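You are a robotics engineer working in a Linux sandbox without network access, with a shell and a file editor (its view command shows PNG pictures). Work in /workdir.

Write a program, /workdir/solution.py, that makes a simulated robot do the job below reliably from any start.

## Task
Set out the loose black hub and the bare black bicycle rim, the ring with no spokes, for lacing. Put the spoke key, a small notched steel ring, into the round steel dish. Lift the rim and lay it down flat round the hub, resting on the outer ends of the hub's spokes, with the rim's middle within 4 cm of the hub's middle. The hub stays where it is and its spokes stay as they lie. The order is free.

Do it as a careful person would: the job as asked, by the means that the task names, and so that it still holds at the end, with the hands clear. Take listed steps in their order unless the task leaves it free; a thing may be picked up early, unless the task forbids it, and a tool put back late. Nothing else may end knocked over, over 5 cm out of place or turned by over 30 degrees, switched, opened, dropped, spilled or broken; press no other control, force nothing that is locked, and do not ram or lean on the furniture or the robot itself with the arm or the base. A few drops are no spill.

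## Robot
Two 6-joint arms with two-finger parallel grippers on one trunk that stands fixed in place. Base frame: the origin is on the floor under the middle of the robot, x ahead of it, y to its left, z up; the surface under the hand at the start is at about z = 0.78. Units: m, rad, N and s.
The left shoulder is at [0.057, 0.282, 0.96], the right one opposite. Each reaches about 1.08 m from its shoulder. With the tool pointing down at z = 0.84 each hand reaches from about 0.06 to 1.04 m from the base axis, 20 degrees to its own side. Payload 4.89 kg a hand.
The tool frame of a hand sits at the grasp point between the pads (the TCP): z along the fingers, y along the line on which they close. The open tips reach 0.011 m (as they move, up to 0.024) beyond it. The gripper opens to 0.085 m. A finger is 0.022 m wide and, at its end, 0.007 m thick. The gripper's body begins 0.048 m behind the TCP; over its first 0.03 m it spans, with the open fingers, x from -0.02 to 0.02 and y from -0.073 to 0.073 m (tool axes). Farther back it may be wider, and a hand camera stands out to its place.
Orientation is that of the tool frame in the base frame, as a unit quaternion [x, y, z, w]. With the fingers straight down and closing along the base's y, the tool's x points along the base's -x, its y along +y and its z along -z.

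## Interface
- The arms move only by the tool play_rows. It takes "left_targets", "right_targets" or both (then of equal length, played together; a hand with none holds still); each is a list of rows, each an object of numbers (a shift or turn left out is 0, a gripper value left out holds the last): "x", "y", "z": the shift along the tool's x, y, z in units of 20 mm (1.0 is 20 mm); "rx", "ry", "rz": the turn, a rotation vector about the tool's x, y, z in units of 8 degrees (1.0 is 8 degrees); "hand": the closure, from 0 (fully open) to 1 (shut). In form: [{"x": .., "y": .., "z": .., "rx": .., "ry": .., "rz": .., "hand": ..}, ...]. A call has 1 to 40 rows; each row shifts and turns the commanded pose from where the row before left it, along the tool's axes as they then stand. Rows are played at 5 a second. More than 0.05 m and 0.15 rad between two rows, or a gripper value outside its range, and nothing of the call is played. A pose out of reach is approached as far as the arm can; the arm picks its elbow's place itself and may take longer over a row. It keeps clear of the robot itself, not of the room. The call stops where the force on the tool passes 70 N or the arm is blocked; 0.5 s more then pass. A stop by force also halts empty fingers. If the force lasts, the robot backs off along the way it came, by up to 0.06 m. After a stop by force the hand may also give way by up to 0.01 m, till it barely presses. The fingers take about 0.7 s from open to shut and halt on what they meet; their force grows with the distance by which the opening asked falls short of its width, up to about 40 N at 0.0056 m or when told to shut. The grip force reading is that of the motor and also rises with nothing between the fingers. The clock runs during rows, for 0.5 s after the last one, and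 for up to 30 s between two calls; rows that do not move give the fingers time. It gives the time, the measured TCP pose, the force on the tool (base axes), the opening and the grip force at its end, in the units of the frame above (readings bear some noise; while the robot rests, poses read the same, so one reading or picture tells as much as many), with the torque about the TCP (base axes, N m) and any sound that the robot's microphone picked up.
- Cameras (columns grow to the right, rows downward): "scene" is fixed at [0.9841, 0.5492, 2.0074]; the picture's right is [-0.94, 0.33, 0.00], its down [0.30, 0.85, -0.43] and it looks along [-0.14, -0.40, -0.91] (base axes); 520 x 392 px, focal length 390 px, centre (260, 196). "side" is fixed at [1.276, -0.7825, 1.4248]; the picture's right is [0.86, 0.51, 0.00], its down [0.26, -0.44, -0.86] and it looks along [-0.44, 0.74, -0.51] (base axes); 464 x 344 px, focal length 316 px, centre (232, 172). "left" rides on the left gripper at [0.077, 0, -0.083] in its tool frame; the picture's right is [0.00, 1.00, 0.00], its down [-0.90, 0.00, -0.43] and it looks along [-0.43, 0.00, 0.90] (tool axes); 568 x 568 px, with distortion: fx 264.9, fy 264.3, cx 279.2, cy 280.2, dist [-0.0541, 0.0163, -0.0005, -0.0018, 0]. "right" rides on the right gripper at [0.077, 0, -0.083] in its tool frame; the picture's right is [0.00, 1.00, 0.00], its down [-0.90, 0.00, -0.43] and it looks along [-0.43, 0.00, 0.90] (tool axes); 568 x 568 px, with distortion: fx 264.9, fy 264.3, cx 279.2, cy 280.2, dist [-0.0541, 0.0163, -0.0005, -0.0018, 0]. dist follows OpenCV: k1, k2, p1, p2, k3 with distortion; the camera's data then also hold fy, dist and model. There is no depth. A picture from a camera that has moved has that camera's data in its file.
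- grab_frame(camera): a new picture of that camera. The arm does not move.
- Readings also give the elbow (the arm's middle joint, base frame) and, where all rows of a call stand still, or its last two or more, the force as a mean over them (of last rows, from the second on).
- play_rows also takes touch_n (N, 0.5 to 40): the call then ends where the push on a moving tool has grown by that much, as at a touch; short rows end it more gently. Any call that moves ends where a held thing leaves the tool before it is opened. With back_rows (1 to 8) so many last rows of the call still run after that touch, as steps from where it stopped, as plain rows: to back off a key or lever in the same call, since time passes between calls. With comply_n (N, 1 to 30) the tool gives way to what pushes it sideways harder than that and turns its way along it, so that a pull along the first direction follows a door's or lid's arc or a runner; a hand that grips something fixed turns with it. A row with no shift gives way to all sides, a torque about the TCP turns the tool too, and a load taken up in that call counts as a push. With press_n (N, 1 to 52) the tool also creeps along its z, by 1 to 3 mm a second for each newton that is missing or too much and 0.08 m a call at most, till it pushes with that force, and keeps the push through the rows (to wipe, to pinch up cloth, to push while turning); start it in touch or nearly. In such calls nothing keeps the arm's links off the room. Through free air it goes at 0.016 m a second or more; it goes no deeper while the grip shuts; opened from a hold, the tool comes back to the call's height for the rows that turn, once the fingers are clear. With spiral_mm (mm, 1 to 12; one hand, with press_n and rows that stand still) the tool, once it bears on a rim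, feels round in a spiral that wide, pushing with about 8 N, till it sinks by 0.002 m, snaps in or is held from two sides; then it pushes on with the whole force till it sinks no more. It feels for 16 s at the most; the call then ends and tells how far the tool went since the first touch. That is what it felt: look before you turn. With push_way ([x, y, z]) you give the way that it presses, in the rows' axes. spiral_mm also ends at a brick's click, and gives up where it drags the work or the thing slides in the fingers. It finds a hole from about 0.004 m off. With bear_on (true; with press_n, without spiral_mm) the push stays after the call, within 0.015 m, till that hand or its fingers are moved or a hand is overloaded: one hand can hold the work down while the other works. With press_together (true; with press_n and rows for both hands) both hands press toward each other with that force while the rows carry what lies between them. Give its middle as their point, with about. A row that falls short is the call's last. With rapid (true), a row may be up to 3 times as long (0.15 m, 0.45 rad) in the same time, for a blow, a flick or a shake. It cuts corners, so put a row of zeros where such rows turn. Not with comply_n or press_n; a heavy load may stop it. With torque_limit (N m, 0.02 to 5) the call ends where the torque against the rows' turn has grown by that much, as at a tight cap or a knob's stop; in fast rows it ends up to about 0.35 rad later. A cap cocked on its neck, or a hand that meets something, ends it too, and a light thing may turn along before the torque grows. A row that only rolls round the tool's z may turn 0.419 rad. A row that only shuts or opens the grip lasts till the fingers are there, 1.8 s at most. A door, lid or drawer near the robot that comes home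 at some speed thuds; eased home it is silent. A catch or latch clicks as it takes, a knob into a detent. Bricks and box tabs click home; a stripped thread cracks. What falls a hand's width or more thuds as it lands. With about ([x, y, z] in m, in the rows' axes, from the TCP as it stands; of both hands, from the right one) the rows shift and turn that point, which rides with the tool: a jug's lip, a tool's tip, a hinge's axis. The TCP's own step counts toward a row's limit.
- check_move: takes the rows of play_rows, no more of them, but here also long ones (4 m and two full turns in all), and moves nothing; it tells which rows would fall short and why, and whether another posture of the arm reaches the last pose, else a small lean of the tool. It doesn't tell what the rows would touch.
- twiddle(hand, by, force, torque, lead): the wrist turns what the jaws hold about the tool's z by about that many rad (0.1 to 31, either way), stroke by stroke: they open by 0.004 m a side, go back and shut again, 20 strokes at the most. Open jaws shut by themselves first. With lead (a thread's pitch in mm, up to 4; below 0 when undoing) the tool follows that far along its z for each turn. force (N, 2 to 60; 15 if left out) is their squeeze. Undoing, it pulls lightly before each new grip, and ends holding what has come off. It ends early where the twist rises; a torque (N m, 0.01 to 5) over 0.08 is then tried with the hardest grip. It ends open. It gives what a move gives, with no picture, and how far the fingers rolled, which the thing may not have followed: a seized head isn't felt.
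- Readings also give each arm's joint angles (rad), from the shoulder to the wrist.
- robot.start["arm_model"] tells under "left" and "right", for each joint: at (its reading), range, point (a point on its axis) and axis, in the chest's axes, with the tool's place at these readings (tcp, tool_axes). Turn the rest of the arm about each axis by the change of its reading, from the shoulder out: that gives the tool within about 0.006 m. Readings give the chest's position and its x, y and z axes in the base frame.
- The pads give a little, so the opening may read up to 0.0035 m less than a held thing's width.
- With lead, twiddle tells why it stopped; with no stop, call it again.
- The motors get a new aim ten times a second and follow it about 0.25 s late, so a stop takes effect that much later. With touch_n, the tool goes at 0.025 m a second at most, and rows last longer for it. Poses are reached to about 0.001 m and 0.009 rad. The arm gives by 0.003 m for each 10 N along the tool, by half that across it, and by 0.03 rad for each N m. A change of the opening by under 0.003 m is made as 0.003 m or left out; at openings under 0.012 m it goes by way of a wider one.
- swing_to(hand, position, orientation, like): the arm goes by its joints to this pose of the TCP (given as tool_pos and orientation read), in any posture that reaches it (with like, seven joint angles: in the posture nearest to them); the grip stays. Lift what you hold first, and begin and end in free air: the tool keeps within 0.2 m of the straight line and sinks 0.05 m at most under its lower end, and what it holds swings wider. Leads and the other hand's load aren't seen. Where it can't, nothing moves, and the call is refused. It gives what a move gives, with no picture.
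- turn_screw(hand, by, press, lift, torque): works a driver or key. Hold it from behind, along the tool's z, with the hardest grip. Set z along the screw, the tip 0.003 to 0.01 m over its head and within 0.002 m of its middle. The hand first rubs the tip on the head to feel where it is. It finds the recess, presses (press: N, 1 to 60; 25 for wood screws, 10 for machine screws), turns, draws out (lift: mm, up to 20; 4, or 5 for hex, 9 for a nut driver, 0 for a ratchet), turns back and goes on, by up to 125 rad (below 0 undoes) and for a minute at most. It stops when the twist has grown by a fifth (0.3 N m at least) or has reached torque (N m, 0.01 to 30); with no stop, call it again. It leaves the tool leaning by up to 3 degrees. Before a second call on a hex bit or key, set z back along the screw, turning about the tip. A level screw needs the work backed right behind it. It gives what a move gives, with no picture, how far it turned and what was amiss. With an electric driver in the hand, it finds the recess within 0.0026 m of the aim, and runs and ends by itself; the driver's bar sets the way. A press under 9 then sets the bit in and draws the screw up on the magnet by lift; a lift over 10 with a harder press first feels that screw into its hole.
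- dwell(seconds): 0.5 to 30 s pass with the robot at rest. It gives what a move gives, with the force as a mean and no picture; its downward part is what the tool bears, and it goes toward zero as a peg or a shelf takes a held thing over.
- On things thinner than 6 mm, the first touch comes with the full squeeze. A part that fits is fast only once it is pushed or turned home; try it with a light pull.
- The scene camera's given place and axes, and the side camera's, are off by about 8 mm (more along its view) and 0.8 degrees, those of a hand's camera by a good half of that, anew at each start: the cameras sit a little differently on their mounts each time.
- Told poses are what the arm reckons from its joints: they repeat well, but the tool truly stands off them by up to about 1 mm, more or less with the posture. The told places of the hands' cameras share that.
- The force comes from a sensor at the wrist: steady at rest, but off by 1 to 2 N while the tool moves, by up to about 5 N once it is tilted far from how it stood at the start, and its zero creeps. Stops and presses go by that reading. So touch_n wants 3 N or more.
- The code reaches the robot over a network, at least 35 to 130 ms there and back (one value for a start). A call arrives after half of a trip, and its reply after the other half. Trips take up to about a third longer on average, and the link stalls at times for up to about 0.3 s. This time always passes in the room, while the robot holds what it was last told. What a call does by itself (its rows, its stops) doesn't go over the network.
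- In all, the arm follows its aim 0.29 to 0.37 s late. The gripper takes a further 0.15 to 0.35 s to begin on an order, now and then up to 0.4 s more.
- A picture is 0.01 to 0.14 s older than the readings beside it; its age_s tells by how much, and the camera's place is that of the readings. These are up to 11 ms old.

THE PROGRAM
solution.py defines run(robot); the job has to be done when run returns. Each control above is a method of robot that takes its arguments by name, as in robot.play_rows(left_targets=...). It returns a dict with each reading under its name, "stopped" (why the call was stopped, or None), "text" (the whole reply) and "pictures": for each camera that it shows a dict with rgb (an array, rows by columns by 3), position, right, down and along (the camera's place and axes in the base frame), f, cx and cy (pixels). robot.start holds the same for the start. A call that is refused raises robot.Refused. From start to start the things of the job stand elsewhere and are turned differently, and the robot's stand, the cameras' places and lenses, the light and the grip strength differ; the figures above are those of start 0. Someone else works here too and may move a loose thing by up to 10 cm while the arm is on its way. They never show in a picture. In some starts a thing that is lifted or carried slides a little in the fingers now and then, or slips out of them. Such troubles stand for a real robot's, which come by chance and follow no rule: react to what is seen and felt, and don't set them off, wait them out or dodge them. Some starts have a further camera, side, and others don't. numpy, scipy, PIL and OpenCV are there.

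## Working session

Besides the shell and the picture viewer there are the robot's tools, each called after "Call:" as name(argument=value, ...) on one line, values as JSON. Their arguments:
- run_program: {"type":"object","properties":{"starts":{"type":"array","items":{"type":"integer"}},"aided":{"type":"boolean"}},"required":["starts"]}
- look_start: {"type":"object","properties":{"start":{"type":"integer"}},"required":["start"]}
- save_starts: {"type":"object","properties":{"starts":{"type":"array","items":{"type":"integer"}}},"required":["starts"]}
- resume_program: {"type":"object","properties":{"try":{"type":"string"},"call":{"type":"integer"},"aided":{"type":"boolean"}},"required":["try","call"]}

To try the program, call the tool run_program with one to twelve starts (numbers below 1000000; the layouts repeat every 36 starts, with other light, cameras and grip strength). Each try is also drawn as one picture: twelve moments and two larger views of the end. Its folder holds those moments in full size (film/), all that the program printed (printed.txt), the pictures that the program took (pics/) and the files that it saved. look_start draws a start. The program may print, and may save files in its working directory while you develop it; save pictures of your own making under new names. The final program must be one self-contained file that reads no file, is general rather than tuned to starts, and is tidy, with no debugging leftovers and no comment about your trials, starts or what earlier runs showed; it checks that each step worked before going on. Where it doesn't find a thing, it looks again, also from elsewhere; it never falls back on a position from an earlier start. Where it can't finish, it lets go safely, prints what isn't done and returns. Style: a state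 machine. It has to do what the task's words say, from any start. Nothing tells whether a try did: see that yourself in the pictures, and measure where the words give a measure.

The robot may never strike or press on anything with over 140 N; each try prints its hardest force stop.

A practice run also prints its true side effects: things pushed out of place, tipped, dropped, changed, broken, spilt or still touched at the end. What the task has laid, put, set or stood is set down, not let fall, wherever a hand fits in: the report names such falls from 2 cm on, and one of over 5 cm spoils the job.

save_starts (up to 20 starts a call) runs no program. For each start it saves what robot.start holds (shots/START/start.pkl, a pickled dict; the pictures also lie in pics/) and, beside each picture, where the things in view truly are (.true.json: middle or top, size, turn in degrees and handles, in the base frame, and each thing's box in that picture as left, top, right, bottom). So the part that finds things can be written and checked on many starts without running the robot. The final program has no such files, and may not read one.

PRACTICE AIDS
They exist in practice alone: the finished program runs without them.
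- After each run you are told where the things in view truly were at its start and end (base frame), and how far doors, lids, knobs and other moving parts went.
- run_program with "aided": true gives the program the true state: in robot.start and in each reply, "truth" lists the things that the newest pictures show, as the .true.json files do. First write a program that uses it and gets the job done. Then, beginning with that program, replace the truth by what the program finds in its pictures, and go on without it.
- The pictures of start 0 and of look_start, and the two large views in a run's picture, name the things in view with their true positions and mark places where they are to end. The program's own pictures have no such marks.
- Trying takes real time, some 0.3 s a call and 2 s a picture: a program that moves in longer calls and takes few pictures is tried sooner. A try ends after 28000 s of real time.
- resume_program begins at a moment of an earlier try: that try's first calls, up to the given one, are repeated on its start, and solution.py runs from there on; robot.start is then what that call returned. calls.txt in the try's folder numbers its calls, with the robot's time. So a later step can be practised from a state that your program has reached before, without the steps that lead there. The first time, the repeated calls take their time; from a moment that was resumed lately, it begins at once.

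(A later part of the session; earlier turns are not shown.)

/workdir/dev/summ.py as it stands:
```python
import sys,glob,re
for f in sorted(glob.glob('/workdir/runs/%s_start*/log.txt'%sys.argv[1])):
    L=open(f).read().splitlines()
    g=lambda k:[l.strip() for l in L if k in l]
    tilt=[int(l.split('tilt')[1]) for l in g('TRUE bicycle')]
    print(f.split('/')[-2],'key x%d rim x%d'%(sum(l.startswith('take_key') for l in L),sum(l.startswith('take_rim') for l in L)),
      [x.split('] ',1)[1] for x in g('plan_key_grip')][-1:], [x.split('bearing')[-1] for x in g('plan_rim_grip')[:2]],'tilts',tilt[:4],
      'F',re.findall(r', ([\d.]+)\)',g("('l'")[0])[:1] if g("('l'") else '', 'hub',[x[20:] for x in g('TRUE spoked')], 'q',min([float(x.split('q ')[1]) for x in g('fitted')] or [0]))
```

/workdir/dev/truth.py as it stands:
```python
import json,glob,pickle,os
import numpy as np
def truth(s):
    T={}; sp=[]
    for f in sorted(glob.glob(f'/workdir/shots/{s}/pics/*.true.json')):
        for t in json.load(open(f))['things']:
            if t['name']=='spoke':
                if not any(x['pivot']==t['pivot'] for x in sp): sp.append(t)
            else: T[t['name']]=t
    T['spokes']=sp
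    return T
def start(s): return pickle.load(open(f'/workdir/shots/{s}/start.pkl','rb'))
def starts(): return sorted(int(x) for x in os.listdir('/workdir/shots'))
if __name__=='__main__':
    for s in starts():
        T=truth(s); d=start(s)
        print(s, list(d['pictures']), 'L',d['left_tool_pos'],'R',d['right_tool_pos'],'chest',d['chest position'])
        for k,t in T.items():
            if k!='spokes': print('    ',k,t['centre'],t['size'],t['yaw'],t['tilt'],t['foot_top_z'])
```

Call:
run_program(starts=[30,19,33,16,21,9,11,35], aided=true)

```text
start 30: the program ran to its end; ended at 111 s after 67 calls; force stops 0; side effects: none; picture: runs/019_start30/film.png
truly, at the start (base frame, m): spoke key middle [0.461, -0.039, 0.784], turned -37.0 degrees; steel parts dish middle [0.459, -0.245, 0.801], turned -2.0 degrees; bicycle rim middle [1.096, 0.196, 0.799], turned -87.0 degrees; spoked rear hub middle [0.687, 0.24, 0.812], turned -90.0 degrees; spoke middle [0.672, 0.379, 0.809], turned to 80.2 degrees (shut -132.0, open 132.0); spoke middle [0.596, 0.372, 0.805], turned to 61.4 degrees (shut -132.0, open 132.0); spoke middle [0.703, 0.383, 0.808], turned to 69.9 degrees (shut -132.0, open 132.0); spoke middle [0.669, 0.392, 0.804], turned to 38.1 degrees (shut -132.0, open 132.0); spoke middle [0.611, 0.387, 0.798], turned to 17.8 degrees (shut -132.0, open 132.0); spoke middle [0.666, 0.395, 0.796], turned to -5.2 degrees (shut -132.0, open 132.0); spoke middle [0.707, 0.394, 0.802], turned to 27.3 degrees (shut -132.0, open 132.0); reflector bag middle [0.682, -0.264, 0.811], turned -90.0 degrees; spoke middle [0.631, 0.391, 0.791], turned to -25.9 degrees (shut -132.0, open 132.0); spoke middle [0.661, 0.374, 0.787], turned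 to -89.2 degrees (shut -132.0, open 132.0); spoke middle [0.651, 0.381, 0.788], turned to -68.9 degrees (shut -132.0, open 132.0); spoke middle [0.664, 0.388, 0.79], turned to -48.1 degrees (shut -132.0, open 132.0)
truly, at the end (base frame, m): spoke key middle [0.459, -0.245, 0.798], turned -38.0 degrees; steel parts dish middle [0.459, -0.245, 0.801], turned -2.0 degrees; bicycle rim middle [0.688, 0.241, 0.802], turned -87.0 degrees; spoked rear hub middle [0.687, 0.24, 0.813], turned -90.0 degrees; rear axle nut middle [0.42, -0.44, 0.784], turned -90.0 degrees; front axle nut middle [0.43, -0.475, 0.784], turned -90.0 degrees; reflector bag middle [0.682, -0.264, 0.811], turned -90.0 degrees; spanner middle [0.48, -0.55, 0.784], turned -8.0 degrees; spoke middle [0.596, 0.372, 0.805], turned to 61.6 degrees (shut -132.0, open 132.0); spoke middle [0.611, 0.387, 0.799], turned to 17.9 degrees (shut -132.0, open 132.0)
truly, parts that move: spoke turns from -132 (shut) to 132 (open) degrees: 80.2 at the start, 80.2 to 80.2 on the way, 80.2 at the end; spoke turns from -132 (shut) to 132 (open) degrees: 61.4 at the start, 61.4 to 61.4 on the way, 61.4 at the end; spoke turns from -132 (shut) to 132 (open) degrees: 69.9 at the start, 69.9 to 69.9 on the way, 69.9 at the end; spoke turns from -132 (shut) to 132 (open) degrees: 38.1 at the start, 38.1 to 38.1 on the way, 38.1 at the end; spoke turns from -132 (shut) to 132 (open) degrees: 17.8 at the start, 17.8 to 17.9 on the way, 17.9 at the end; spoke turns from -132 (shut) to 132 (open) degrees: -5.2 at the start, -5.2 to -5.2 on the way, -5.2 at the end; spoke turns from -132 (shut) to 132 (open) degrees: 27.3 at the start, 27.3 to 27.3 on the way, 27.3 at the end; spoke turns from -132 (shut) to 132 (open)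 degrees: -25.9 at the start, -25.9 to -25.8 on the way, -25.8 at the end
Done: the key is in the dish and the rim lies 3 mm off the middle of the hub.

start 19: the program ran to its end; ended at 120 s after 76 calls; force stops 0; side effects: none; picture: runs/019_start19/film.png
truly, at the start (base frame, m): spoke key middle [0.566, -0.049, 0.784], turned 73.0 degrees; steel parts dish middle [0.412, -0.096, 0.801], turned 2.0 degrees; bicycle rim middle [1.096, 0.296, 0.799], turned -87.0 degrees; spoked rear hub middle [0.687, 0.34, 0.812], turned -90.0 degrees; reflector bag middle [0.682, -0.164, 0.811], turned -90.0 degrees; spoke middle [0.672, 0.479, 0.809], turned to 80.2 degrees (shut -132.0, open 132.0); spoke middle [0.596, 0.472, 0.805], turned to 61.4 degrees (shut -132.0, open 132.0); spoke middle [0.669, 0.492, 0.804], turned to 38.1 degrees (shut -132.0, open 132.0); spoke middle [0.703, 0.483, 0.808], turned to 69.9 degrees (shut -132.0, open 132.0); spoke middle [0.611, 0.487, 0.798], turned to 17.8 degrees (shut -132.0, open 132.0); spoke middle [0.666, 0.495, 0.796], turned to -5.2 degrees (shut -132.0, open 132.0); spoke middle [0.707, 0.494, 0.802], turned to 27.3 degrees (shut -132.0, open 132.0); spoke middle [0.632, 0.491, 0.791], turned to -25.9 degrees (shut -132.0, open 132.0); spoke middle [0.664, 0.488, 0.79], turned to -48.1 degrees (shut -132.0, open 132.0); spoke middle [0.651, 0.481, 0.788], turned to -68.9 degrees (shut -132.0, open 132.0); spoke middle [0.661, 0.474, 0.787], turned to -89.2 degrees (shut -132.0, open 132.0)
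truly, at the end (base frame, m): spoke key middle [0.413, -0.094, 0.798], turned 68.0 degrees; steel parts dish middle [0.412, -0.096, 0.801], turned 2.0 degrees; bicycle rim middle [0.687, 0.339, 0.802], turned -87.0 degrees; spoked rear hub middle [0.687, 0.34, 0.813], turned -90.0 degrees; rear axle nut middle [0.42, -0.34, 0.784], turned -90.0 degrees; front axle nut middle [0.43, -0.375, 0.784], turned -90.0 degrees; spanner middle [0.48, -0.45, 0.784], turned -8.0 degrees; spoke middle [0.596, 0.472, 0.805], turned to 61.5 degrees (shut -132.0, open 132.0); spoke middle [0.611, 0.488, 0.799], turned to 17.8 degrees (shut -132.0, open 132.0); sponge middle [0.42, -0.57, 0.796]; spoke middle [0.632, 0.491, 0.791], turned to -25.9 degrees (shut -132.0, open 132.0); reflector bag middle [0.682, -0.164, 0.811], turned -90.0 degrees; spoke middle [0.669, 0.492, 0.804], turned to 38.1 degrees (shut -132.0, open 132.0); spoke middle [0.666, 0.495, 0.797], turned to -5.2 degrees (shut -132.0, open 132.0); spoke middle [0.672, 0.479, 0.809], turned to 80.3 degrees (shut -132.0, open 132.0); spoke middle [0.651, 0.481, 0.788], turned to -68.9 degrees (shut -132.0, open 132.0)
truly, parts that move: spoke turns from -132 (shut) to 132 (open) degrees: 80.2 at the start, 80.2 to 80.2 on the way, 80.2 at the end; spoke turns from -132 (shut) to 132 (open) degrees: 61.4 at the start, 61.4 to 61.4 on the way, 61.4 at the end; spoke turns from -132 (shut) to 132 (open) degrees: 38.1 at the start, 38.1 to 38.1 on the way, 38.1 at the end; spoke turns from -132 (shut) to 132 (open) degrees: 69.9 at the start, 69.9 to 69.9 on the way, 69.9 at the end; spoke turns from -132 (shut) to 132 (open) degrees: 17.8 at the start, 17.8 to 17.8 on the way, 17.8 at the end; spoke turns from -132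 (shut) to 132 (open) degrees: -5.2 at the start, -5.2 to -5.2 on the way, -5.2 at the end; spoke turns from -132 (shut) to 132 (open) degrees: 27.3 at the start, 27.3 to 27.3 on the way, 27.3 at the end; spoke turns from -132 (shut) to 132 (open) degrees: -25.9 at the start, -25.9 to -25.9 on the way, -25.9 at the end
Done: the key is in the dish and the rim lies 1 mm off the middle of the hub.

start 33: the program ran to its end; ended at 114 s after 70 calls; force stops 0; side effects: none; picture: runs/019_start33/film.png
truly, at the start (base frame, m): spoke key middle [0.46, 0.037, 0.784], turned 2.0 degrees; steel parts dish middle [0.48, -0.19, 0.801], turned -2.0 degrees; bicycle rim middle [1.096, 0.296, 0.799], turned -87.0 degrees; spoked rear hub middle [0.687, 0.34, 0.812], turned -90.0 degrees; reflector bag middle [0.682, -0.164, 0.811], turned -90.0 degrees; spoke middle [0.672, 0.479, 0.809], turned to 80.2 degrees (shut -132.0, open 132.0); spoke middle [0.703, 0.483, 0.808], turned to 69.9 degrees (shut -132.0, open 132.0); spoke middle [0.596, 0.472, 0.805], turned to 61.4 degrees (shut -132.0, open 132.0); spoke middle [0.669, 0.492, 0.804], turned to 38.1 degrees (shut -132.0, open 132.0); spoke middle [0.611, 0.487, 0.798], turned to 17.8 degrees (shut -132.0, open 132.0); spoke middle [0.707, 0.494, 0.802], turned to 27.3 degrees (shut -132.0, open 132.0); spoke middle [0.666, 0.495, 0.796], turned to -5.2 degrees (shut -132.0, open 132.0); spoke middle [0.632, 0.491, 0.791], turned to -25.9 degrees (shut -132.0, open 132.0); spoke middle [0.664, 0.488, 0.79], turned to -48.1 degrees (shut -132.0, open 132.0); spoke middle [0.651, 0.481, 0.788], turned to -68.9 degrees (shut -132.0, open 132.0); spoke middle [0.661, 0.474, 0.787], turned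 to -89.2 degrees (shut -132.0, open 132.0)
truly, at the end (base frame, m): spoke key middle [0.481, -0.189, 0.798], turned 1.0 degrees; steel parts dish middle [0.48, -0.19, 0.801], turned -2.0 degrees; bicycle rim middle [0.691, 0.339, 0.802], turned -87.0 degrees; spoked rear hub middle [0.687, 0.34, 0.813], turned -90.0 degrees; rear axle nut middle [0.42, -0.34, 0.784], turned -90.0 degrees; front axle nut middle [0.43, -0.375, 0.784], turned -90.0 degrees; spanner middle [0.48, -0.45, 0.784], turned -8.0 degrees; spoke middle [0.596, 0.472, 0.805], turned to 61.4 degrees (shut -132.0, open 132.0); spoke middle [0.611, 0.488, 0.799], turned to 17.7 degrees (shut -132.0, open 132.0); spoke middle [0.632, 0.491, 0.791], turned to -25.9 degrees (shut -132.0, open 132.0); sponge middle [0.42, -0.57, 0.796]; reflector bag middle [0.682, -0.164, 0.811], turned -90.0 degrees; spoke middle [0.669, 0.492, 0.804], turned to 38.0 degrees (shut -132.0, open 132.0); spoke middle [0.666, 0.495, 0.797], turned to -5.3 degrees (shut -132.0, open 132.0); spoke middle [0.672, 0.479, 0.809], turned to 80.2 degrees (shut -132.0, open 132.0); spoke middle [0.651, 0.481, 0.788], turned to -69.0 degrees (shut -132.0, open 132.0)
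truly, parts that move: spoke turns from -132 (shut) to 132 (open) degrees: 80.2 at the start, 80.2 to 80.2 on the way, 80.2 at the end; spoke turns from -132 (shut) to 132 (open) degrees: 69.9 at the start, 69.9 to 69.9 on the way, 69.9 at the end; spoke turns from -132 (shut) to 132 (open) degrees: 61.4 at the start, 61.4 to 61.4 on the way, 61.4 at the end; spoke turns from -132 (shut) to 132 (open) degrees: 38.1 at the start, 38.1 to 38.1 on the way, 38.1 at the end; spoke turns from -132 (shut) to 132 (open) degrees: 17.8 at the start, 17.7 to 17.8 on the way, 17.7 at the end; spoke turns from -132 (shut) to 132 (open) degrees: 27.3 at the start, 27.3 to 27.3 on the way, 27.3 at the end; spoke turns from -132 (shut) to 132 (open) degrees: -5.2 at the start, -5.2 to -5.2 on the way, -5.2 at the end; spoke turns from -132 (shut) to 132 (open) degrees: -25.9 at the start, -25.9 to -25.9 on the way, -25.9 at the end
Done: the key is in the dish and the rim lies 5 mm off the middle of the hub.

start 16: the program ran to its end; ended at 164 s after 97 calls; force stops 0; side effects: none; picture: runs/019_start16/film.png
truly, at the start (base frame, m): spoke key middle [0.48, -0.196, 0.784], turned 59.0 degrees; steel parts dish middle [0.418, -0.034, 0.801], turned -9.0 degrees; bicycle rim middle [0.996, 0.296, 0.799], turned -87.0 degrees; spoked rear hub middle [0.587, 0.34, 0.812], turned -90.0 degrees; reflector bag middle [0.582, -0.164, 0.811], turned -90.0 degrees; spoke middle [0.572, 0.479, 0.809], turned to 80.2 degrees (shut -132.0, open 132.0); spoke middle [0.603, 0.483, 0.808], turned to 69.9 degrees (shut -132.0, open 132.0); spoke middle [0.569, 0.492, 0.804], turned to 38.1 degrees (shut -132.0, open 132.0); spoke middle [0.607, 0.494, 0.802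], turned to 27.3 degrees (shut -132.0, open 132.0); spoke middle [0.496, 0.472, 0.805], turned to 61.4 degrees (shut -132.0, open 132.0); spoke middle [0.566, 0.495, 0.796], turned to -5.2 degrees (shut -132.0, open 132.0); spoke middle [0.681, 0.46, 0.809], turned to 91.8 degrees (shut -132.0, open 132.0); spoke middle [0.664, 0.482, 0.806], turned to 49.3 degrees (shut -132.0, open 132.0); spoke middle [0.61, 0.495, 0.794], turned to -16.0 degrees (shut -132.0, open 132.0); spoke middle [0.511, 0.488, 0.798], turned to 17.8 degrees (shut -132.0, open 132.0); spoke middle [0.564, 0.488, 0.79], turned to -48.1 degrees (shut -132.0, open 132.0)
truly, at the end (base frame, m): spoke key middle [0.418, -0.034, 0.798], turned 45.0 degrees; steel parts dish middle [0.418, -0.034, 0.801], turned -9.0 degrees; bicycle rim middle [0.59, 0.341, 0.802], turned -83.0 degrees; spoked rear hub middle [0.587, 0.34, 0.813], turned -90.0 degrees; rear axle nut middle [0.32, -0.34, 0.784], turned -90.0 degrees; front axle nut middle [0.33, -0.375, 0.784], turned -90.0 degrees; spanner middle [0.38, -0.45, 0.784], turned -8.0 degrees; spoke middle [0.496, 0.472, 0.805], turned to 61.6 degrees (shut -132.0, open 132.0); spoke middle [0.511, 0.487, 0.799], turned to 17.9 degrees (shut -132.0, open 132.0); reflector bag middle [0.582, -0.164, 0.811], turned -90.0 degrees; spoke middle [0.532, 0.491, 0.791], turned to -25.7 degrees (shut -132.0, open 132.0); spoke middle [0.569, 0.492, 0.804], turned to 38.2 degrees (shut -132.0, open 132.0); spoke middle [0.572, 0.479, 0.809], turned to 80.4 degrees (shut -132.0, open 132.0); spoke middle [0.566, 0.495, 0.797], turned to -5.1 degrees (shut -132.0, open 132.0); spoke middle [0.551, 0.481, 0.788], turned to -68.8 degrees (shut -132.0, open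 132.0); spoke middle [0.564, 0.488, 0.79], turned to -48.0 degrees (shut -132.0, open 132.0)
truly, parts that move: spoke turns from -132 (shut) to 132 (open) degrees: 80.2 at the start, 80.2 to 80.4 on the way, 80.4 at the end; spoke turns from -132 (shut) to 132 (open) degrees: 69.9 at the start, 69.9 to 70 on the way, 70 at the end; spoke turns from -132 (shut) to 132 (open) degrees: 38.1 at the start, 38.1 to 38.1 on the way, 38.1 at the end; spoke turns from -132 (shut) to 132 (open) degrees: 27.3 at the start, 27.3 to 27.4 on the way, 27.4 at the end; spoke turns from -132 (shut) to 132 (open) degrees: 61.4 at the start, 61.4 to 61.4 on the way, 61.4 at the end; spoke turns from -132 (shut) to 132 (open) degrees: -5.2 at the start, -5.2 to -5.2 on the way, -5.2 at the end; spoke turns from -132 (shut) to 132 (open) degrees: 91.8 at the start, 91.8 to 91.9 on the way, 91.9 at the end; spoke turns from -132 (shut) to 132 (open) degrees: 49.3 at the start, 49.3 to 49.4 on the way, 49.4 at the end
Done: the key is in the dish and the rim lies 4 mm off the middle of the hub.

start 21: the program ran to its end; ended at 153 s after 97 calls; force stops 0; side effects: none; picture: runs/019_start21/film.png
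truly, at the start (base frame, m): spoke key middle [0.493, 0.118, 0.784], turned 153.0 degrees; steel parts dish middle [0.445, -0.193, 0.801], turned -127.0 degrees; bicycle rim middle [1.046, 0.196, 0.799], turned -87.0 degrees; spoked rear hub middle [0.637, 0.24, 0.812], turned -90.0 degrees; spoke middle [0.622, 0.379, 0.809], turned to 80.2 degrees (shut -132.0, open 132.0); spoke middle [0.653, 0.383, 0.808], turned to 69.9 degrees (shut -132.0, open 132.0); spoke middle [0.619, 0.392, 0.804], turned to 38.1 degrees (shut -132.0, open 132.0); spoke middle [0.657, 0.394, 0.802], turned to 27.3 degrees (shut -132.0, open 132.0); spoke middle [0.616, 0.396, 0.796], turned to -5.2 degrees (shut -132.0, open 132.0); spoke middle [0.714, 0.382, 0.806], turned to 49.3 degrees (shut -132.0, open 132.0); spoke middle [0.66, 0.395, 0.794], turned to -16.0 degrees (shut -132.0, open 132.0); spoke middle [0.731, 0.361, 0.809], turned to 91.8 degrees (shut -132.0, open 132.0); spoke middle [0.704, 0.391, 0.798], turned to 5.8 degrees (shut -132.0, open 132.0); spoke middle [0.546, 0.372, 0.805], turned to 61.4 degrees (shut -132.0, open 132.0); spoke middle [0.561, 0.388, 0.798], turned to 17.8 degrees (shut -132.0, open 132.0); spoke middle [0.614, 0.388, 0.79], turned to -48.1 degrees (shut -132.0, open 132.0)
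truly, at the end (base frame, m): spoke key middle [0.446, -0.193, 0.798], turned -146.0 degrees; steel parts dish middle [0.445, -0.193, 0.801], turned -127.0 degrees; bicycle rim middle [0.636, 0.241, 0.802], turned -87.0 degrees; spoked rear hub middle [0.637, 0.24, 0.813], turned -90.0 degrees; rear axle nut middle [0.37, -0.44, 0.784], turned -90.0 degrees; reflector bag middle [0.633, -0.264, 0.811], turned -90.0 degrees; front axle nut middle [0.38, -0.475, 0.784], turned -90.0 degrees; spanner middle [0.43, -0.55, 0.784], turned -8.0 degrees; spoke middle [0.561, 0.387, 0.799], turned to 18.2 degrees (shut -132.0, open 132.0); spoke middle [0.546, 0.372, 0.805], turned to 61.8 degrees (shut -132.0, open 132.0); spoke middle [0.581, 0.391, 0.791], turned to -25.5 degrees (shut -132.0, open 132.0); spoke middle [0.619, 0.392, 0.804], turned to 38.5 degrees (shut -132.0, open 132.0); spoke middle [0.616, 0.395, 0.797], turned to -4.8 degrees (shut -132.0, open 132.0); spoke middle [0.622, 0.379, 0.809], turned to 80.6 degrees (shut -132.0, open 132.0); spoke middle [0.601, 0.382, 0.788], turned to -68.6 degrees (shut -132.0, open 132.0); spoke middle [0.614, 0.388, 0.79], turned to -47.7 degrees (shut -132.0, open 132.0)
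truly, parts that move: spoke turns from -132 (shut) to 132 (open) degrees: 80.2 at the start, 80.2 to 80.2 on the way, 80.2 at the end; spoke turns from -132 (shut) to 132 (open) degrees: 69.9 at the start, 69.9 to 69.9 on the way, 69.9 at the end; spoke turns from -132 (shut) to 132 (open) degrees: 38.1 at the start, 38.1 to 38.1 on the way, 38.1 at the end; spoke turns from -132 (shut) to 132 (open) degrees: 27.3 at the start, 27.3 to 27.3 on the way, 27.3 at the end; spoke turns from -132 (shut) to 132 (open) degrees: -5.2 at the start, -5.2 to -5.2 on the way, -5.2 at the end; spoke turns from -132 (shut) to 132 (open) degrees: 49.3 at the start, 49.3 to 49.3 on the way, 49.3 at the end; spoke turns from -132 (shut) to 132 (open) degrees: -16 at the start, -16 to -16 on the way, -16 at the end; spoke turns from -132 (shut) to 132 (open) degrees: 91.8 at the start, 91.8 to 91.8 on the way, 91.8 at the end
Done: the key is in the dish and the rim lies 2 mm off the middle of the hub.

start 9: the program ran to its end; ended at 110 s after 65 calls; force stops 0; side effects: none; picture: runs/019_start9/film.png
truly, at the start (base frame, m): spoke key middle [0.403, 0.295, 0.784], turned 146.0 degrees; steel parts dish middle [0.397, -0.093, 0.801], turned -163.0 degrees; bicycle rim middle [1.046, 0.246, 0.799], turned -87.0 degrees; spoked rear hub middle [0.637, 0.29, 0.812], turned -90.0 degrees; spoke middle [0.546, 0.422, 0.805], turned to 61.4 degrees (shut -132.0, open 132.0); spoke middle [0.622, 0.429, 0.809], turned to 80.2 degrees (shut -132.0, open 132.0); spoke middle [0.561, 0.438, 0.798], turned to 17.8 degrees (shut -132.0, open 132.0); spoke middle [0.619, 0.442, 0.804], turned to 38.1 degrees (shut -132.0, open 132.0); spoke middle [0.653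, 0.433, 0.808], turned to 69.9 degrees (shut -132.0, open 132.0); spoke middle [0.581, 0.441, 0.791], turned to -25.9 degrees (shut -132.0, open 132.0); spoke middle [0.616, 0.446, 0.796], turned to -5.2 degrees (shut -132.0, open 132.0); spoke middle [0.601, 0.432, 0.788], turned to -68.9 degrees (shut -132.0, open 132.0); spoke middle [0.614, 0.438, 0.79], turned to -48.1 degrees (shut -132.0, open 132.0); spoke middle [0.657, 0.444, 0.802], turned to 27.3 degrees (shut -132.0, open 132.0); spoke middle [0.611, 0.424, 0.787], turned to -89.2 degrees (shut -132.0, open 132.0); spoke middle [0.66, 0.445, 0.794], turned to -16.0 degrees (shut -132.0, open 132.0)
truly, at the end (base frame, m): spoke key middle [0.393, -0.09, 0.798], turned 146.0 degrees; steel parts dish middle [0.397, -0.093, 0.801], turned -163.0 degrees; bicycle rim middle [0.636, 0.29, 0.802], turned -87.0 degrees; spoked rear hub middle [0.637, 0.29, 0.813], turned -90.0 degrees; rear axle nut middle [0.37, -0.39, 0.784], turned -90.0 degrees; front axle nut middle [0.38, -0.425, 0.784], turned -90.0 degrees; reflector bag middle [0.633, -0.214, 0.811], turned -90.0 degrees; spanner middle [0.43, -0.5, 0.784], turned -8.0 degrees; spoke middle [0.546, 0.422, 0.805], turned to 61.7 degrees (shut -132.0, open 132.0); spoke middle [0.561, 0.438, 0.799], turned to 18.0 degrees (shut -132.0, open 132.0); spoke middle [0.581, 0.441, 0.791], turned to -25.6 degrees (shut -132.0, open 132.0); spoke middle [0.619, 0.442, 0.804], turned to 38.3 degrees (shut -132.0, open 132.0); spoke middle [0.616, 0.445, 0.797], turned to -4.9 degrees (shut -132.0, open 132.0); spoke middle [0.622, 0.429, 0.809], turned to 80.5 degrees (shut -132.0, open 132.0); spoke middle [0.601, 0.432, 0.788], turned to -68.7 degrees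 (shut -132.0, open 132.0); spoke middle [0.614, 0.438, 0.79], turned to -47.9 degrees (shut -132.0, open 132.0)
truly, parts that move: spoke turns from -132 (shut) to 132 (open) degrees: 61.4 at the start, 61.4 to 61.4 on the way, 61.4 at the end; spoke turns from -132 (shut) to 132 (open) degrees: 80.2 at the start, 80.2 to 80.2 on the way, 80.2 at the end; spoke turns from -132 (shut) to 132 (open) degrees: 17.8 at the start, 17.8 to 18 on the way, 18 at the end; spoke turns from -132 (shut) to 132 (open) degrees: 38.1 at the start, 38.1 to 38.1 on the way, 38.1 at the end; spoke turns from -132 (shut) to 132 (open) degrees: 69.9 at the start, 69.9 to 69.9 on the way, 69.9 at the end; spoke turns from -132 (shut) to 132 (open) degrees: -25.9 at the start, -25.9 to -25.6 on the way, -25.6 at the end; spoke turns from -132 (shut) to 132 (open) degrees: -5.2 at the start, -5.2 to -5.2 on the way, -5.2 at the end; spoke turns from -132 (shut) to 132 (open) degrees: -68.9 at the start, -68.9 to -68.7 on the way, -68.7 at the end
Done: the key is in the dish and the rim lies 1 mm off the middle of the hub.

start 11: the program ran to its end; ended at 114 s after 67 calls; force stops 0; side effects: none; picture: runs/019_start11/film.png
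truly, at the start (base frame, m): spoke key middle [0.459, 0.277, 0.784], turned -57.0 degrees; steel parts dish middle [0.439, -0.108, 0.801], turned 163.0 degrees; bicycle rim middle [1.046, 0.296, 0.799], turned -87.0 degrees; spoked rear hub middle [0.637, 0.34, 0.812], turned -90.0 degrees; spoke middle [0.546, 0.472, 0.805], turned to 61.4 degrees (shut -132.0, open 132.0); spoke middle [0.561, 0.487, 0.798], turned to 17.8 degrees (shut -132.0, open 132.0); spoke middle [0.582, 0.491, 0.791], turned to -25.9 degrees (shut -132.0, open 132.0); spoke middle [0.622, 0.479, 0.809], turned to 80.2 degrees (shut -132.0, open 132.0); spoke middle [0.619, 0.492, 0.804], turned to 38.1 degrees (shut -132.0, open 132.0); spoke middle [0.601, 0.481, 0.788], turned to -68.9 degrees (shut -132.0, open 132.0); spoke middle [0.616, 0.495, 0.796], turned to -5.2 degrees (shut -132.0, open 132.0); spoke middle [0.614, 0.488, 0.79], turned to -48.1 degrees (shut -132.0, open 132.0); spoke middle [0.611, 0.474, 0.787], turned to -89.2 degrees (shut -132.0, open 132.0); spoke middle [0.653, 0.483, 0.808], turned to 69.9 degrees (shut -132.0, open 132.0); reflector bag middle [0.632, -0.164, 0.811], turned -90.0 degrees; spoke middle [0.657, 0.494, 0.802], turned to 27.3 degrees (shut -132.0, open 132.0)
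truly, at the end (base frame, m): spoke key middle [0.441, -0.108, 0.798], turned -57.0 degrees; steel parts dish middle [0.439, -0.108, 0.801], turned 163.0 degrees; bicycle rim middle [0.637, 0.339, 0.802], turned -87.0 degrees; spoked rear hub middle [0.637, 0.34, 0.813], turned -90.0 degrees; rear axle nut middle [0.37, -0.34, 0.784], turned -90.0 degrees; front axle nut middle [0.38, -0.375, 0.784], turned -90.0 degrees; spanner middle [0.43, -0.45, 0.784], turned -8.0 degrees; spoke middle [0.546, 0.472, 0.805], turned to 61.5 degrees (shut -132.0, open 132.0); spoke middle [0.561, 0.488, 0.799], turned to 17.8 degrees (shut -132.0, open 132.0); reflector bag middle [0.632, -0.164, 0.811], turned -90.0 degrees; spoke middle [0.582, 0.491, 0.791], turned to -25.9 degrees (shut -132.0, open 132.0); spoke middle [0.619, 0.492, 0.804], turned to 38.1 degrees (shut -132.0, open 132.0); spoke middle [0.622, 0.479, 0.809], turned to 80.3 degrees (shut -132.0, open 132.0); spoke middle [0.616, 0.495, 0.797], turned to -5.2 degrees (shut -132.0, open 132.0); spoke middle [0.601, 0.481, 0.788], turned to -68.9 degrees (shut -132.0, open 132.0); spoke middle [0.614, 0.488, 0.79], turned to -48.1 degrees (shut -132.0, open 132.0)
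truly, parts that move: spoke turns from -132 (shut) to 132 (open) degrees: 61.4 at the start, 61.4 to 61.4 on the way, 61.4 at the end; spoke turns from -132 (shut) to 132 (open) degrees: 17.8 at the start, 17.8 to 17.8 on the way, 17.8 at the end; spoke turns from -132 (shut) to 132 (open) degrees: -25.9 at the start, -25.9 to -25.9 on the way, -25.9 at the end; spoke turns from -132 (shut) to 132 (open) degrees: 80.2 at the start, 80.2 to 80.2 on the way, 80.2 at the end; spoke turns from -132 (shut) to 132 (open) degrees: 38.1 at the start, 38.1 to 38.1 on the way, 38.1 at the end; spoke turns from -132 (shut) to 132 (open) degrees: -68.9 at the start, -68.9 to -68.9 on the way, -68.9 at the end; spoke turns from -132 (shut) to 132 (open) degrees: -5.2 at the start, -5.2 to -5.2 on the way, -5.2 at the end; spoke turns from -132 (shut) to 132 (open) degrees: -48.1 at the start, -48.1 to -48.1 on the way, -48.1 at the end
Done: the key is in the dish and the rim lies 1 mm off the middle of the hub.

start 35: the program ran to its end; ended at 110 s after 65 calls; force stops 0; side effects: none; picture: runs/019_start35/film.png
truly, at the start (base frame, m): spoke key middle [0.384, -0.054, 0.784], turned 119.0 degrees; steel parts dish middle [0.386, -0.273, 0.801], turned -81.0 degrees; bicycle rim middle [0.996, 0.246, 0.799], turned -87.0 degrees; spoked rear hub middle [0.587, 0.29, 0.812], turned -90.0 degrees; reflector bag middle [0.582, -0.214, 0.811], turned -90.0 degrees; green parts bag middle [0.787, -0.18, 0.811], turned -90.0 degrees; bolt bag middle [0.825, -0.222, 0.835], turned -90.0 degrees; wrapped seat post middle [0.783, -0.261, 0.796], turned -90.0 degrees; spoke middle [0.603, 0.155, 0.809], turned to -90.7 degrees (shut -132.0, open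 132.0); spoke middle [0.572, 0.151, 0.809], turned to -80.5 degrees (shut -132.0, open 132.0); black wrapped seat post middle [0.754, -0.357, 0.798], turned -90.0 degrees; spoke middle [0.509, 0.167, 0.808], turned to -102.4 degrees (shut -132.0, open 132.0); black wrapped seat post middle [0.74, -0.382, 0.798], turned -90.0 degrees; spoke middle [0.606, 0.141, 0.806], turned to -49.1 degrees (shut -132.0, open 132.0); spoke middle [0.519, 0.149, 0.805], turned to -60.9 degrees (shut -132.0, open 132.0); spoke middle [0.568, 0.138, 0.804], turned to -38.4 degrees (shut -132.0, open 132.0)
truly, at the end (base frame, m): spoke key middle [0.388, -0.272, 0.798], turned 120.0 degrees; steel parts dish middle [0.386, -0.273, 0.801], turned -81.0 degrees; bicycle rim middle [0.589, 0.291, 0.802], turned -87.0 degrees; spoked rear hub middle [0.587, 0.29, 0.813], turned -90.0 degrees; reflector bag middle [0.582, -0.214, 0.811], turned -90.0 degrees; rear axle nut middle [0.32, -0.39, 0.784], turned -90.0 degrees; front axle nut middle [0.33, -0.425, 0.784], turned -90.0 degrees; spanner middle [0.38, -0.5, 0.784], turned -8.0 degrees; spoke middle [0.511, 0.438, 0.799], turned to 17.8 degrees (shut -132.0, open 132.0); spoke middle [0.496, 0.422, 0.805], turned to 61.5 degrees (shut -132.0, open 132.0); spoke middle [0.532, 0.441, 0.791], turned to -25.9 degrees (shut -132.0, open 132.0); spoke middle [0.569, 0.442, 0.804], turned to 38.1 degrees (shut -132.0, open 132.0); spoke middle [0.566, 0.445, 0.797], turned to -5.2 degrees (shut -132.0, open 132.0); spoke middle [0.572, 0.429, 0.809], turned to 80.3 degrees (shut -132.0, open 132.0); spoke middle [0.564, 0.438, 0.79], turned to -48.1 degrees (shut -132.0, open 132.0); spoke middle [0.551, 0.432, 0.788], turned to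 -68.9 degrees (shut -132.0, open 132.0)
truly, parts that move: spoke turns from -132 (shut) to 132 (open) degrees: -90.7 at the start, -90.7 to -90.7 on the way, -90.7 at the end; spoke turns from -132 (shut) to 132 (open) degrees: -80.5 at the start, -80.5 to -80.5 on the way, -80.5 at the end; spoke turns from -132 (shut) to 132 (open) degrees: -102.4 at the start, -102.4 to -102.4 on the way, -102.4 at the end; spoke turns from -132 (shut) to 132 (open) degrees: -49.1 at the start, -49.1 to -49.1 on the way, -49.1 at the end; spoke turns from -132 (shut) to 132 (open) degrees: -60.9 at the start, -60.9 to -60.9 on the way, -60.9 at the end; spoke turns from -132 (shut) to 132 (open) degrees: -38.4 at the start, -38.4 to -38.4 on the way, -38.4 at the end; spoke turns from -132 (shut) to 132 (open) degrees: 61.4 at the start, 61.4 to 61.4 on the way, 61.4 at the end; spoke turns from -132 (shut) to 132 (open) degrees: 80.2 at the start, 80.2 to 80.2 on the way, 80.2 at the end
Done: the key is in the dish and the rim lies 3 mm off the middle of the hub.
```

```bash
cd /workdir; python3 dev/summ.py 019; for s in 16 21; do echo == $s; grep -v '^    play' runs/019_start$s/log.txt | cut -c1-170 | sed -n '8,70p'; done
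```

```text
019_start11 key x1 rim x1 ['yaw 0 slide [0.    0.    0.002] dab []'] [' 75 z [ 0.168  0.045 -0.985]', ' 81 z [ 0.534  0.228 -0.814]'] tilts [1, 1, 1, 0] F ['41.5'] hub [] q 0.67
019_start16 key x2 rim x2 ['yaw 0 slide [0.    0.    0.002] dab []'] [' 75 z [ 0.  0. -1.]', ' 89 z [ 0.5    0.15  -0.853]'] tilts [0, 9, 6, 1] F ['36.1'] hub [] q 0.83
019_start19 key x2 rim x1 ['yaw 0 slide [0.    0.    0.002] dab []'] [' 74 z [ 0.33   0.089 -0.94 ]', ' 66 z [ 0.575  0.082 -0.814]'] tilts [0, 1, 1, 1] F ['43.5'] hub [] q 0.69
019_start21 key x3 rim x1 ['yaw 0 slide [0.    0.    0.002] dab []'] [' 75 z [ 0.168  0.045 -0.985]', ' 86 z [ 0.506  0.128 -0.853]'] tilts [16, 16, 3, 1] F ['26.6'] hub [] q 0.64
019_start30 key x1 rim x1 ['yaw 0 slide [0.    0.    0.002] dab []'] [' 74 z [ 0.33   0.089 -0.94 ]', ' 79 z [ 0.544  0.205 -0.814]'] tilts [1, 1, 1, 0] F ['31.8'] hub [] q 0.74
019_start33 key x1 rim x1 ['yaw 0 slide [0.    0.    0.002] dab []'] [' 74 z [ 0.33   0.089 -0.94 ]', ' 66 z [ 0.575  0.082 -0.814]'] tilts [1, 2, 2, 1] F ['40.6'] hub [] q 0.78
019_start35 key x1 rim x1 ['yaw 0 slide [0.    0.    0.002] dab []'] [' 75 z [ 0.  0. -1.]', ' 91 z [ 0.5    0.022 -0.866]'] tilts [0, 1, 1, 1] F ['23.0'] hub [] q 0.76
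019_start9 key x1 rim x1 ['yaw 0 slide [0.    0.    0.002] dab []'] [' 75 z [ 0.168  0.045 -0.985]', ' 81 z [ 0.515  0.084 -0.853]'] tilts [0, 1, 1, 0] F ['35.5'] hub [] q 0.75
== 16
     find_dish #10 [ 0.415 -0.037] 0.62
     find_dish #11 [ 0.417 -0.034] 0.65
seek_key 27.1
     find_key #12 [ 0.48  -0.196] 0.93
     find_key #13 [ 0.48  -0.196] 0.92
take_key 30.9
     find_key #14 [ 0.48  -0.196] 0.88
     plan_key_grip #14 [ 0.48  -0.196  0.789] yaw 0 slide [0.    0.    0.002] dab []
      TRUE spoke key [ 0.48  -0.196  0.784] -> [ 0.399 -0.178  0.784] tilt 0
     find_key #15 [ 0.498 -0.189] 0.21
release_key 37.2
seek_key 39.6
     find_key #16 [ 0.399 -0.178] 0.91
     find_key #17 [ 0.399 -0.178] 0.89
take_key 43.3
     find_key #18 [ 0.399 -0.178] 0.89
     plan_key_grip #18 [ 0.399 -0.178  0.789] yaw 0 slide [0.    0.    0.002] dab []
     find_key #19 [ 0.399 -0.177] 0.90
carry_key 55.9
      TRUE spoke key [ 0.399 -0.177  0.785] -> [ 0.416 -0.034  0.838] tilt 0
lay_key 58.9
     find_dish #20 [ 0.418 -0.034] 0.54
      TRUE spoke key [ 0.417 -0.034  0.838] -> [ 0.419 -0.033  0.807] tilt 0
release_key 60.5
      TRUE spoke key [ 0.419 -0.033  0.807] -> [ 0.418 -0.034  0.799] tilt 0
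seek_key 64.9
     find_key #21 [ 0.419 -0.034] 0.71
     find_dish #21 [ 0.417 -0.034] 0.63
seek_rim 66.7
     find_hub #22 [0.586 0.34 ] 0.67
     find_rim #23 [0.992 0.295] 0.75
     fitted 1 [0.995 0.295 0.799] [-0.1 -0.1] q 1.00
judge_rim 75.7
take_rim 75.7
     plan_rim_grip #23 bearing 75 z [ 0.  0. -1.]
     plan_rim_grip #23 bearing 89 z [ 0.5    0.15  -0.853]
     fitted 3 [0.995 0.296 0.8  ] [-0.3  0.1] q 0.83
carry_rim 89.4
      TRUE bicycle rim [0.996 0.296 0.799] -> [0.971 0.296 0.898] tilt 0
      TRUE bicycle rim [0.971 0.296 0.898] -> [0.904 0.315 0.846] tilt 9
release_rim 94.4
      TRUE bicycle rim [0.904 0.315 0.846] -> [0.904 0.31  0.827] tilt 6
seek_rim 109.4
     find_hub #26 [0.588 0.34 ] 0.69
     find_rim #27 [0.894 0.301] 0.41
     fitted 1 [0.902 0.309 0.827] [0.6 5.2] q 0.96
judge_rim 117.8
take_rim 117.8
     plan_rim_grip #27 bearing 75 z [-0.09   0.011 -0.996]
     plan_rim_grip #27 bearing 99 z [ 0.412  0.097 -0.906]
     fitted 3 [0.903 0.309 0.828] [0.5 5.6] q 0.87
carry_rim 130.2
      TRUE bicycle rim [0.904 0.309 0.827] -> [0.879 0.31  0.898] tilt 1
      TRUE bicycle rim [0.879 0.31  0.898] -> [0.589 0.341 0.898] tilt 1
      TRUE bicycle rim [0.589 0.341 0.898] -> [0.589 0.341 0.824] tilt 1
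release_rim 140.5
      TRUE bicycle rim [0.589 0.341 0.824] -> [0.589 0.341 0.803] tilt 0
seek_rim 147.1
     find_hub #30 [0.586 0.34 ] 0.67
     find_rim #31 [0.589 0.341] 0.81
     fitted 1 [0.59  0.341 0.803] [-0.5 -0.6] q 0.98
judge_rim 155.8
seek_key 155.8
== 21
     find_dish #10 [ 0.444 -0.194] 0.64
seek_key 24.8
     find_key #11 [0.492 0.117] 0.87
     find_key #12 [0.493 0.117] 0.88
take_key 29.9
     find_key #13 [0.493 0.118] 0.85
     plan_key_grip #13 [0.493 0.118 0.789] yaw 0 slide [0.    0.    0.002] dab []
     find_key #14 [0.492 0.118] 0.88
carry_key 43.0
      TRUE spoke key [0.493 0.118 0.785] -> [0.492 0.111 0.784] tilt 0
release_key 45.0
seek_key 48.1
     find_key #15 [0.492 0.11 ] 0.93
take_key 49.6
     find_key #16 [0.492 0.11 ] 0.90
     plan_key_grip #16 [0.492 0.11  0.789] yaw 0 slide [0.    0.    0.002] dab []
     find_key #17 [0.491 0.111] 0.91
carry_key 62.4
release_key 64.5
seek_key 67.5
     find_key #18 [0.485 0.036] 0.91
take_key 69.1
     find_key #19 [0.485 0.036] 0.89
     plan_key_grip #19 [0.485 0.036 0.789] yaw 0 slide [0.    0.    0.002] dab []
     find_key #20 [0.484 0.037] 0.90
      TRUE spoke key [0.492 0.11  0.785] -> [0.485 0.036 0.785] tilt 180
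carry_key 81.7
      TRUE spoke key [0.485 0.036 0.785] -> [ 0.445 -0.193  0.842] tilt 180
lay_key 85.4
     find_dish #21 [ 0.445 -0.193] 0.53
      TRUE spoke key [ 0.445 -0.193  0.842] -> [ 0.447 -0.193  0.81 ] tilt 180
release_key 87.0
      TRUE spoke key [ 0.447 -0.193  0.81 ] -> [ 0.446 -0.193  0.799] tilt 180
seek_key 91.6
     find_key #22 [ 0.446 -0.193] 0.68
     find_dish #22 [ 0.444 -0.193] 0.60
seek_rim 93.3
     find_hub #23 [0.637 0.242] 0.69
     find_rim #24 [1.044 0.2  ] 0.77
     fitted 1 [1.046 0.198 0.801] [-0.1 -0.1] q 0.98
judge_rim 101.1
take_rim 101.1
     plan_rim_grip #24 bearing 75 z [ 0.168  0.045 -0.985]
     plan_rim_grip #24 bearing 86 z [ 0.506  0.128 -0.853]
     fitted 3 [1.047 0.197 0.801] [0.2 0.2] q 0.64
carry_rim 113.3
      TRUE bicycle rim [1.046 0.197 0.799] -> [1.015 0.197 0.879] tilt 16
      TRUE bicycle rim [1.015 0.197 0.879] -> [0.631 0.241 0.879] tilt 16
      TRUE bicycle rim [0.631 0.241 0.879] -> [0.635 0.242 0.815] tilt 3
release_rim 125.9
      TRUE bicycle rim [0.635 0.242 0.815] -> [0.635 0.242 0.807] tilt 1
seek_rim 138.9
     find_hub #27 [0.637 0.241] 0.70
     find_rim #28 [0.636 0.244] 0.82
     fitted 1 [0.636 0.243 0.804] [-0.2 -0.9] q 0.99
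judge_rim 146.1
seek_key 146.1
     find_key #29 [ 0.447 -0.193] 0.66
     find_dish #29 [ 0.444 -0.193] 0.61
finish 150.9
END 152.9 True True {'spoke key': array([ 0.446, -0.193,  0.798]), 'steel parts dish': array([ 0.445, -0.193,  0.801]), 'bicycle rim': array([0.636, 0.241, 0.802]), 'spok
```

```bash
cd /workdir && cp -r src dev/src_v1 && awk 'length>120 {print FILENAME":"FNR": "length}' src/*.py; python3 -c "import numpy, cv2, scipy; print(numpy.__version__, cv2.__version__, scipy.__version__)"; python3 -m pyflakes dev/clean.py 2>&1 | head; cat runs/019_start21/printed.txt; tail -3 runs/019_start21/calls.txt | cut -c1-200
```

```text
src/find.py:50: 122
src/find.py:58: 125
src/find.py:122: 122
src/find.py:125: 126
src/find.py:146: 129
src/find.py:154: 123
src/job.py:68: 121
src/plan.py:61: 121
src/view.py:92: 121
src/view.py:156: 123
2.3.5 4.12.0 1.16.1
python3.13: No module named pyflakes
Done: the key is in the dish and the rim lies 2 mm off the middle of the hub.
95 150.9 s play_rows
96 151.0 s grab_frame
97 152.9 s play_rows
```

View /workdir/runs/019_start21/film.png

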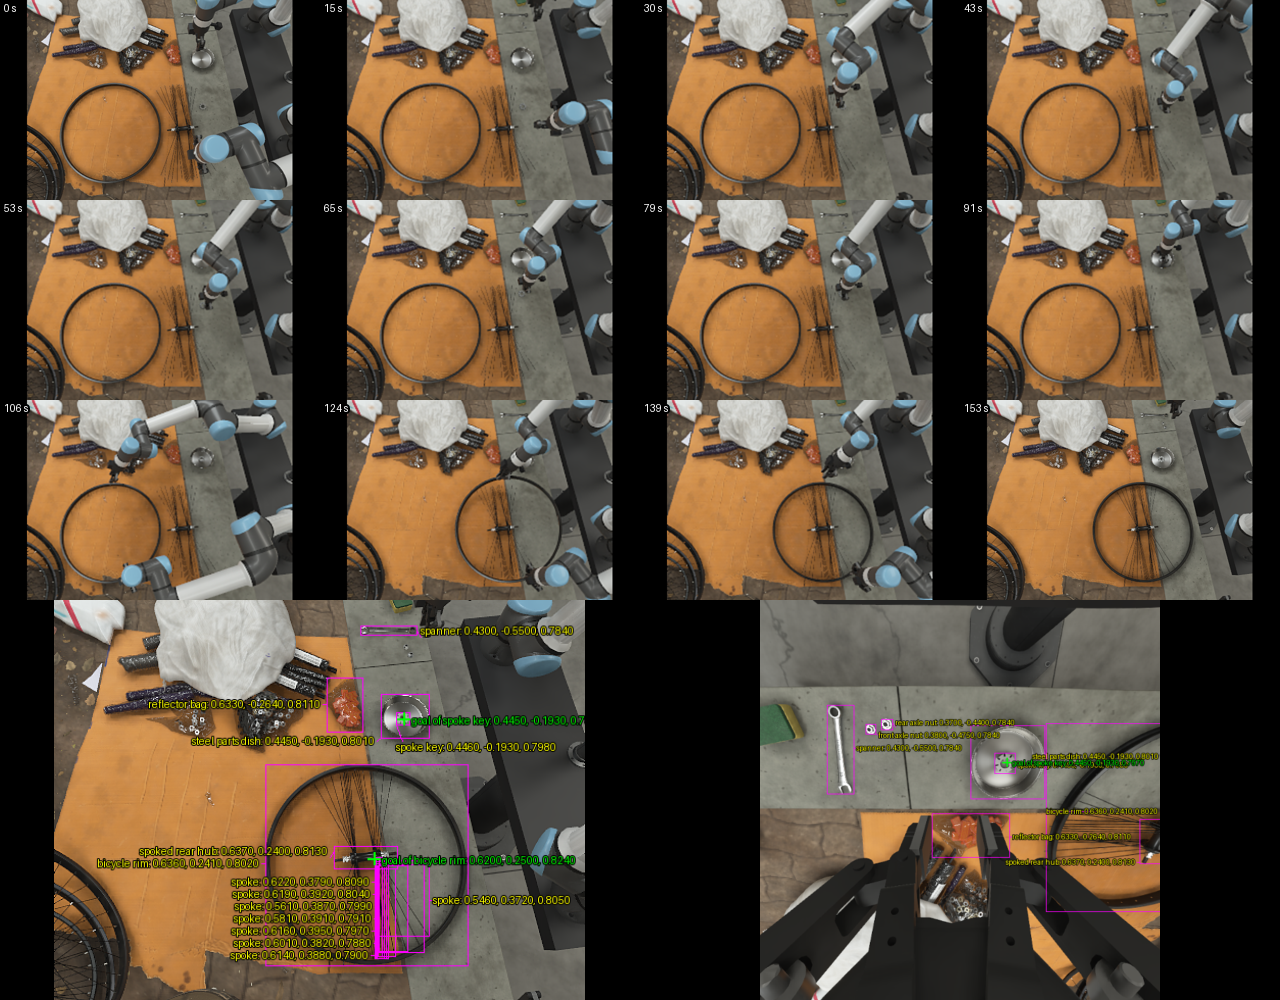

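```bash
cd /workdir && python3 - <<'E'
import sys,json,glob; sys.path.insert(0,'dev')
from truth import *
np.set_printoptions(precision=3,suppress=True)
sp={}
for s in starts():
    T=truth(s); h=np.array(T['spoked rear hub']['centre'])
    for t in T['spokes']:
        p=np.array(t['pivot'])-h; c=np.array(t['centre'])-h
        sp[tuple(np.round(p,2))]=(p,c,t)
print(len(sp)); print(list(sp.values())[0][2])
for k,(p,c,t) in sorted(sp.items(),key=lambda kv:(np.sign(kv[1][1][1]),kv[1][1][0])):
    tip=2*c-p; print(p,tip,'r %.3f'%np.hypot(*tip[:2]))
d=json.load(open(sorted(glob.glob('shots/0/pics/*scene*.true.json'))[0])); print({k:v for k,v in d.items() if k!='things'})
E
grep -rl "goal" start0 shots/0 2>/dev/null | head
```

```text
23
{'name': 'spoke', 'centre': [0.509, 0.167, 0.808], 'moves': 'turns', 'axis': [-1.0, 0.0, 0.0], 'pivot': [0.555, 0.29, 0.834], 'now': -102.4, 'shut_open': [-132.0, 132.0], 'box': [122, 126, 295, 202]}
[-0.032  0.     0.022] [-0.124 -0.246 -0.03 ] r 0.275
[-0.032 -0.014  0.017] [-0.104 -0.268 -0.031] r 0.287
[-0.032 -0.019 -0.011] [-0.064 -0.285 -0.031] r 0.292
[-0.027 -0.014 -0.017] [-0.025 -0.282 -0.027] r 0.283
[-0.027 -0.022 -0.004] [-0.019 -0.29  -0.028] r 0.291
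[-0.027 -0.02   0.011] [-0.011 -0.284 -0.027] r 0.284
[ 0.028 -0.004  0.022] [ 0.004 -0.266 -0.028] r 0.266
[ 0.028 -0.017  0.014] [ 0.01  -0.281 -0.026] r 0.281
[ 0.028 -0.023  0.   ] [ 0.014 -0.289 -0.028] r 0.289
[ 0.028 -0.017 -0.015] [ 0.02  -0.285 -0.027] r 0.286
[-0.032  0.014  0.017] [-0.15   0.25  -0.031] r 0.292
[-0.032  0.015  0.017] [-0.15   0.249 -0.031] r 0.291
[-0.032  0.019 -0.011] [-0.078  0.283 -0.031] r 0.294
[-0.027  0.    -0.023] [-0.025  0.268 -0.027] r 0.269
[-0.027  0.014 -0.017] [-0.019  0.282 -0.027] r 0.283
[-0.027  0.022 -0.004] [-0.015  0.288 -0.028] r 0.288
[-0.027  0.019  0.011] [-0.009  0.285 -0.027] r 0.285
[0.028 0.011 0.019] [ 0.004  0.275 -0.027] r 0.275
[0.028 0.021 0.007] [ 0.012  0.287 -0.027] r 0.287
[ 0.028  0.021 -0.008] [ 0.018  0.289 -0.028] r 0.290
[ 0.028  0.011 -0.02 ] [ 0.026  0.279 -0.026] r 0.280
[ 0.033  0.004 -0.022] [ 0.043  0.272 -0.028] r 0.275
[0.033 0.022 0.   ] [ 0.101  0.28  -0.028] r 0.298
{'time_s': 0.0}
```

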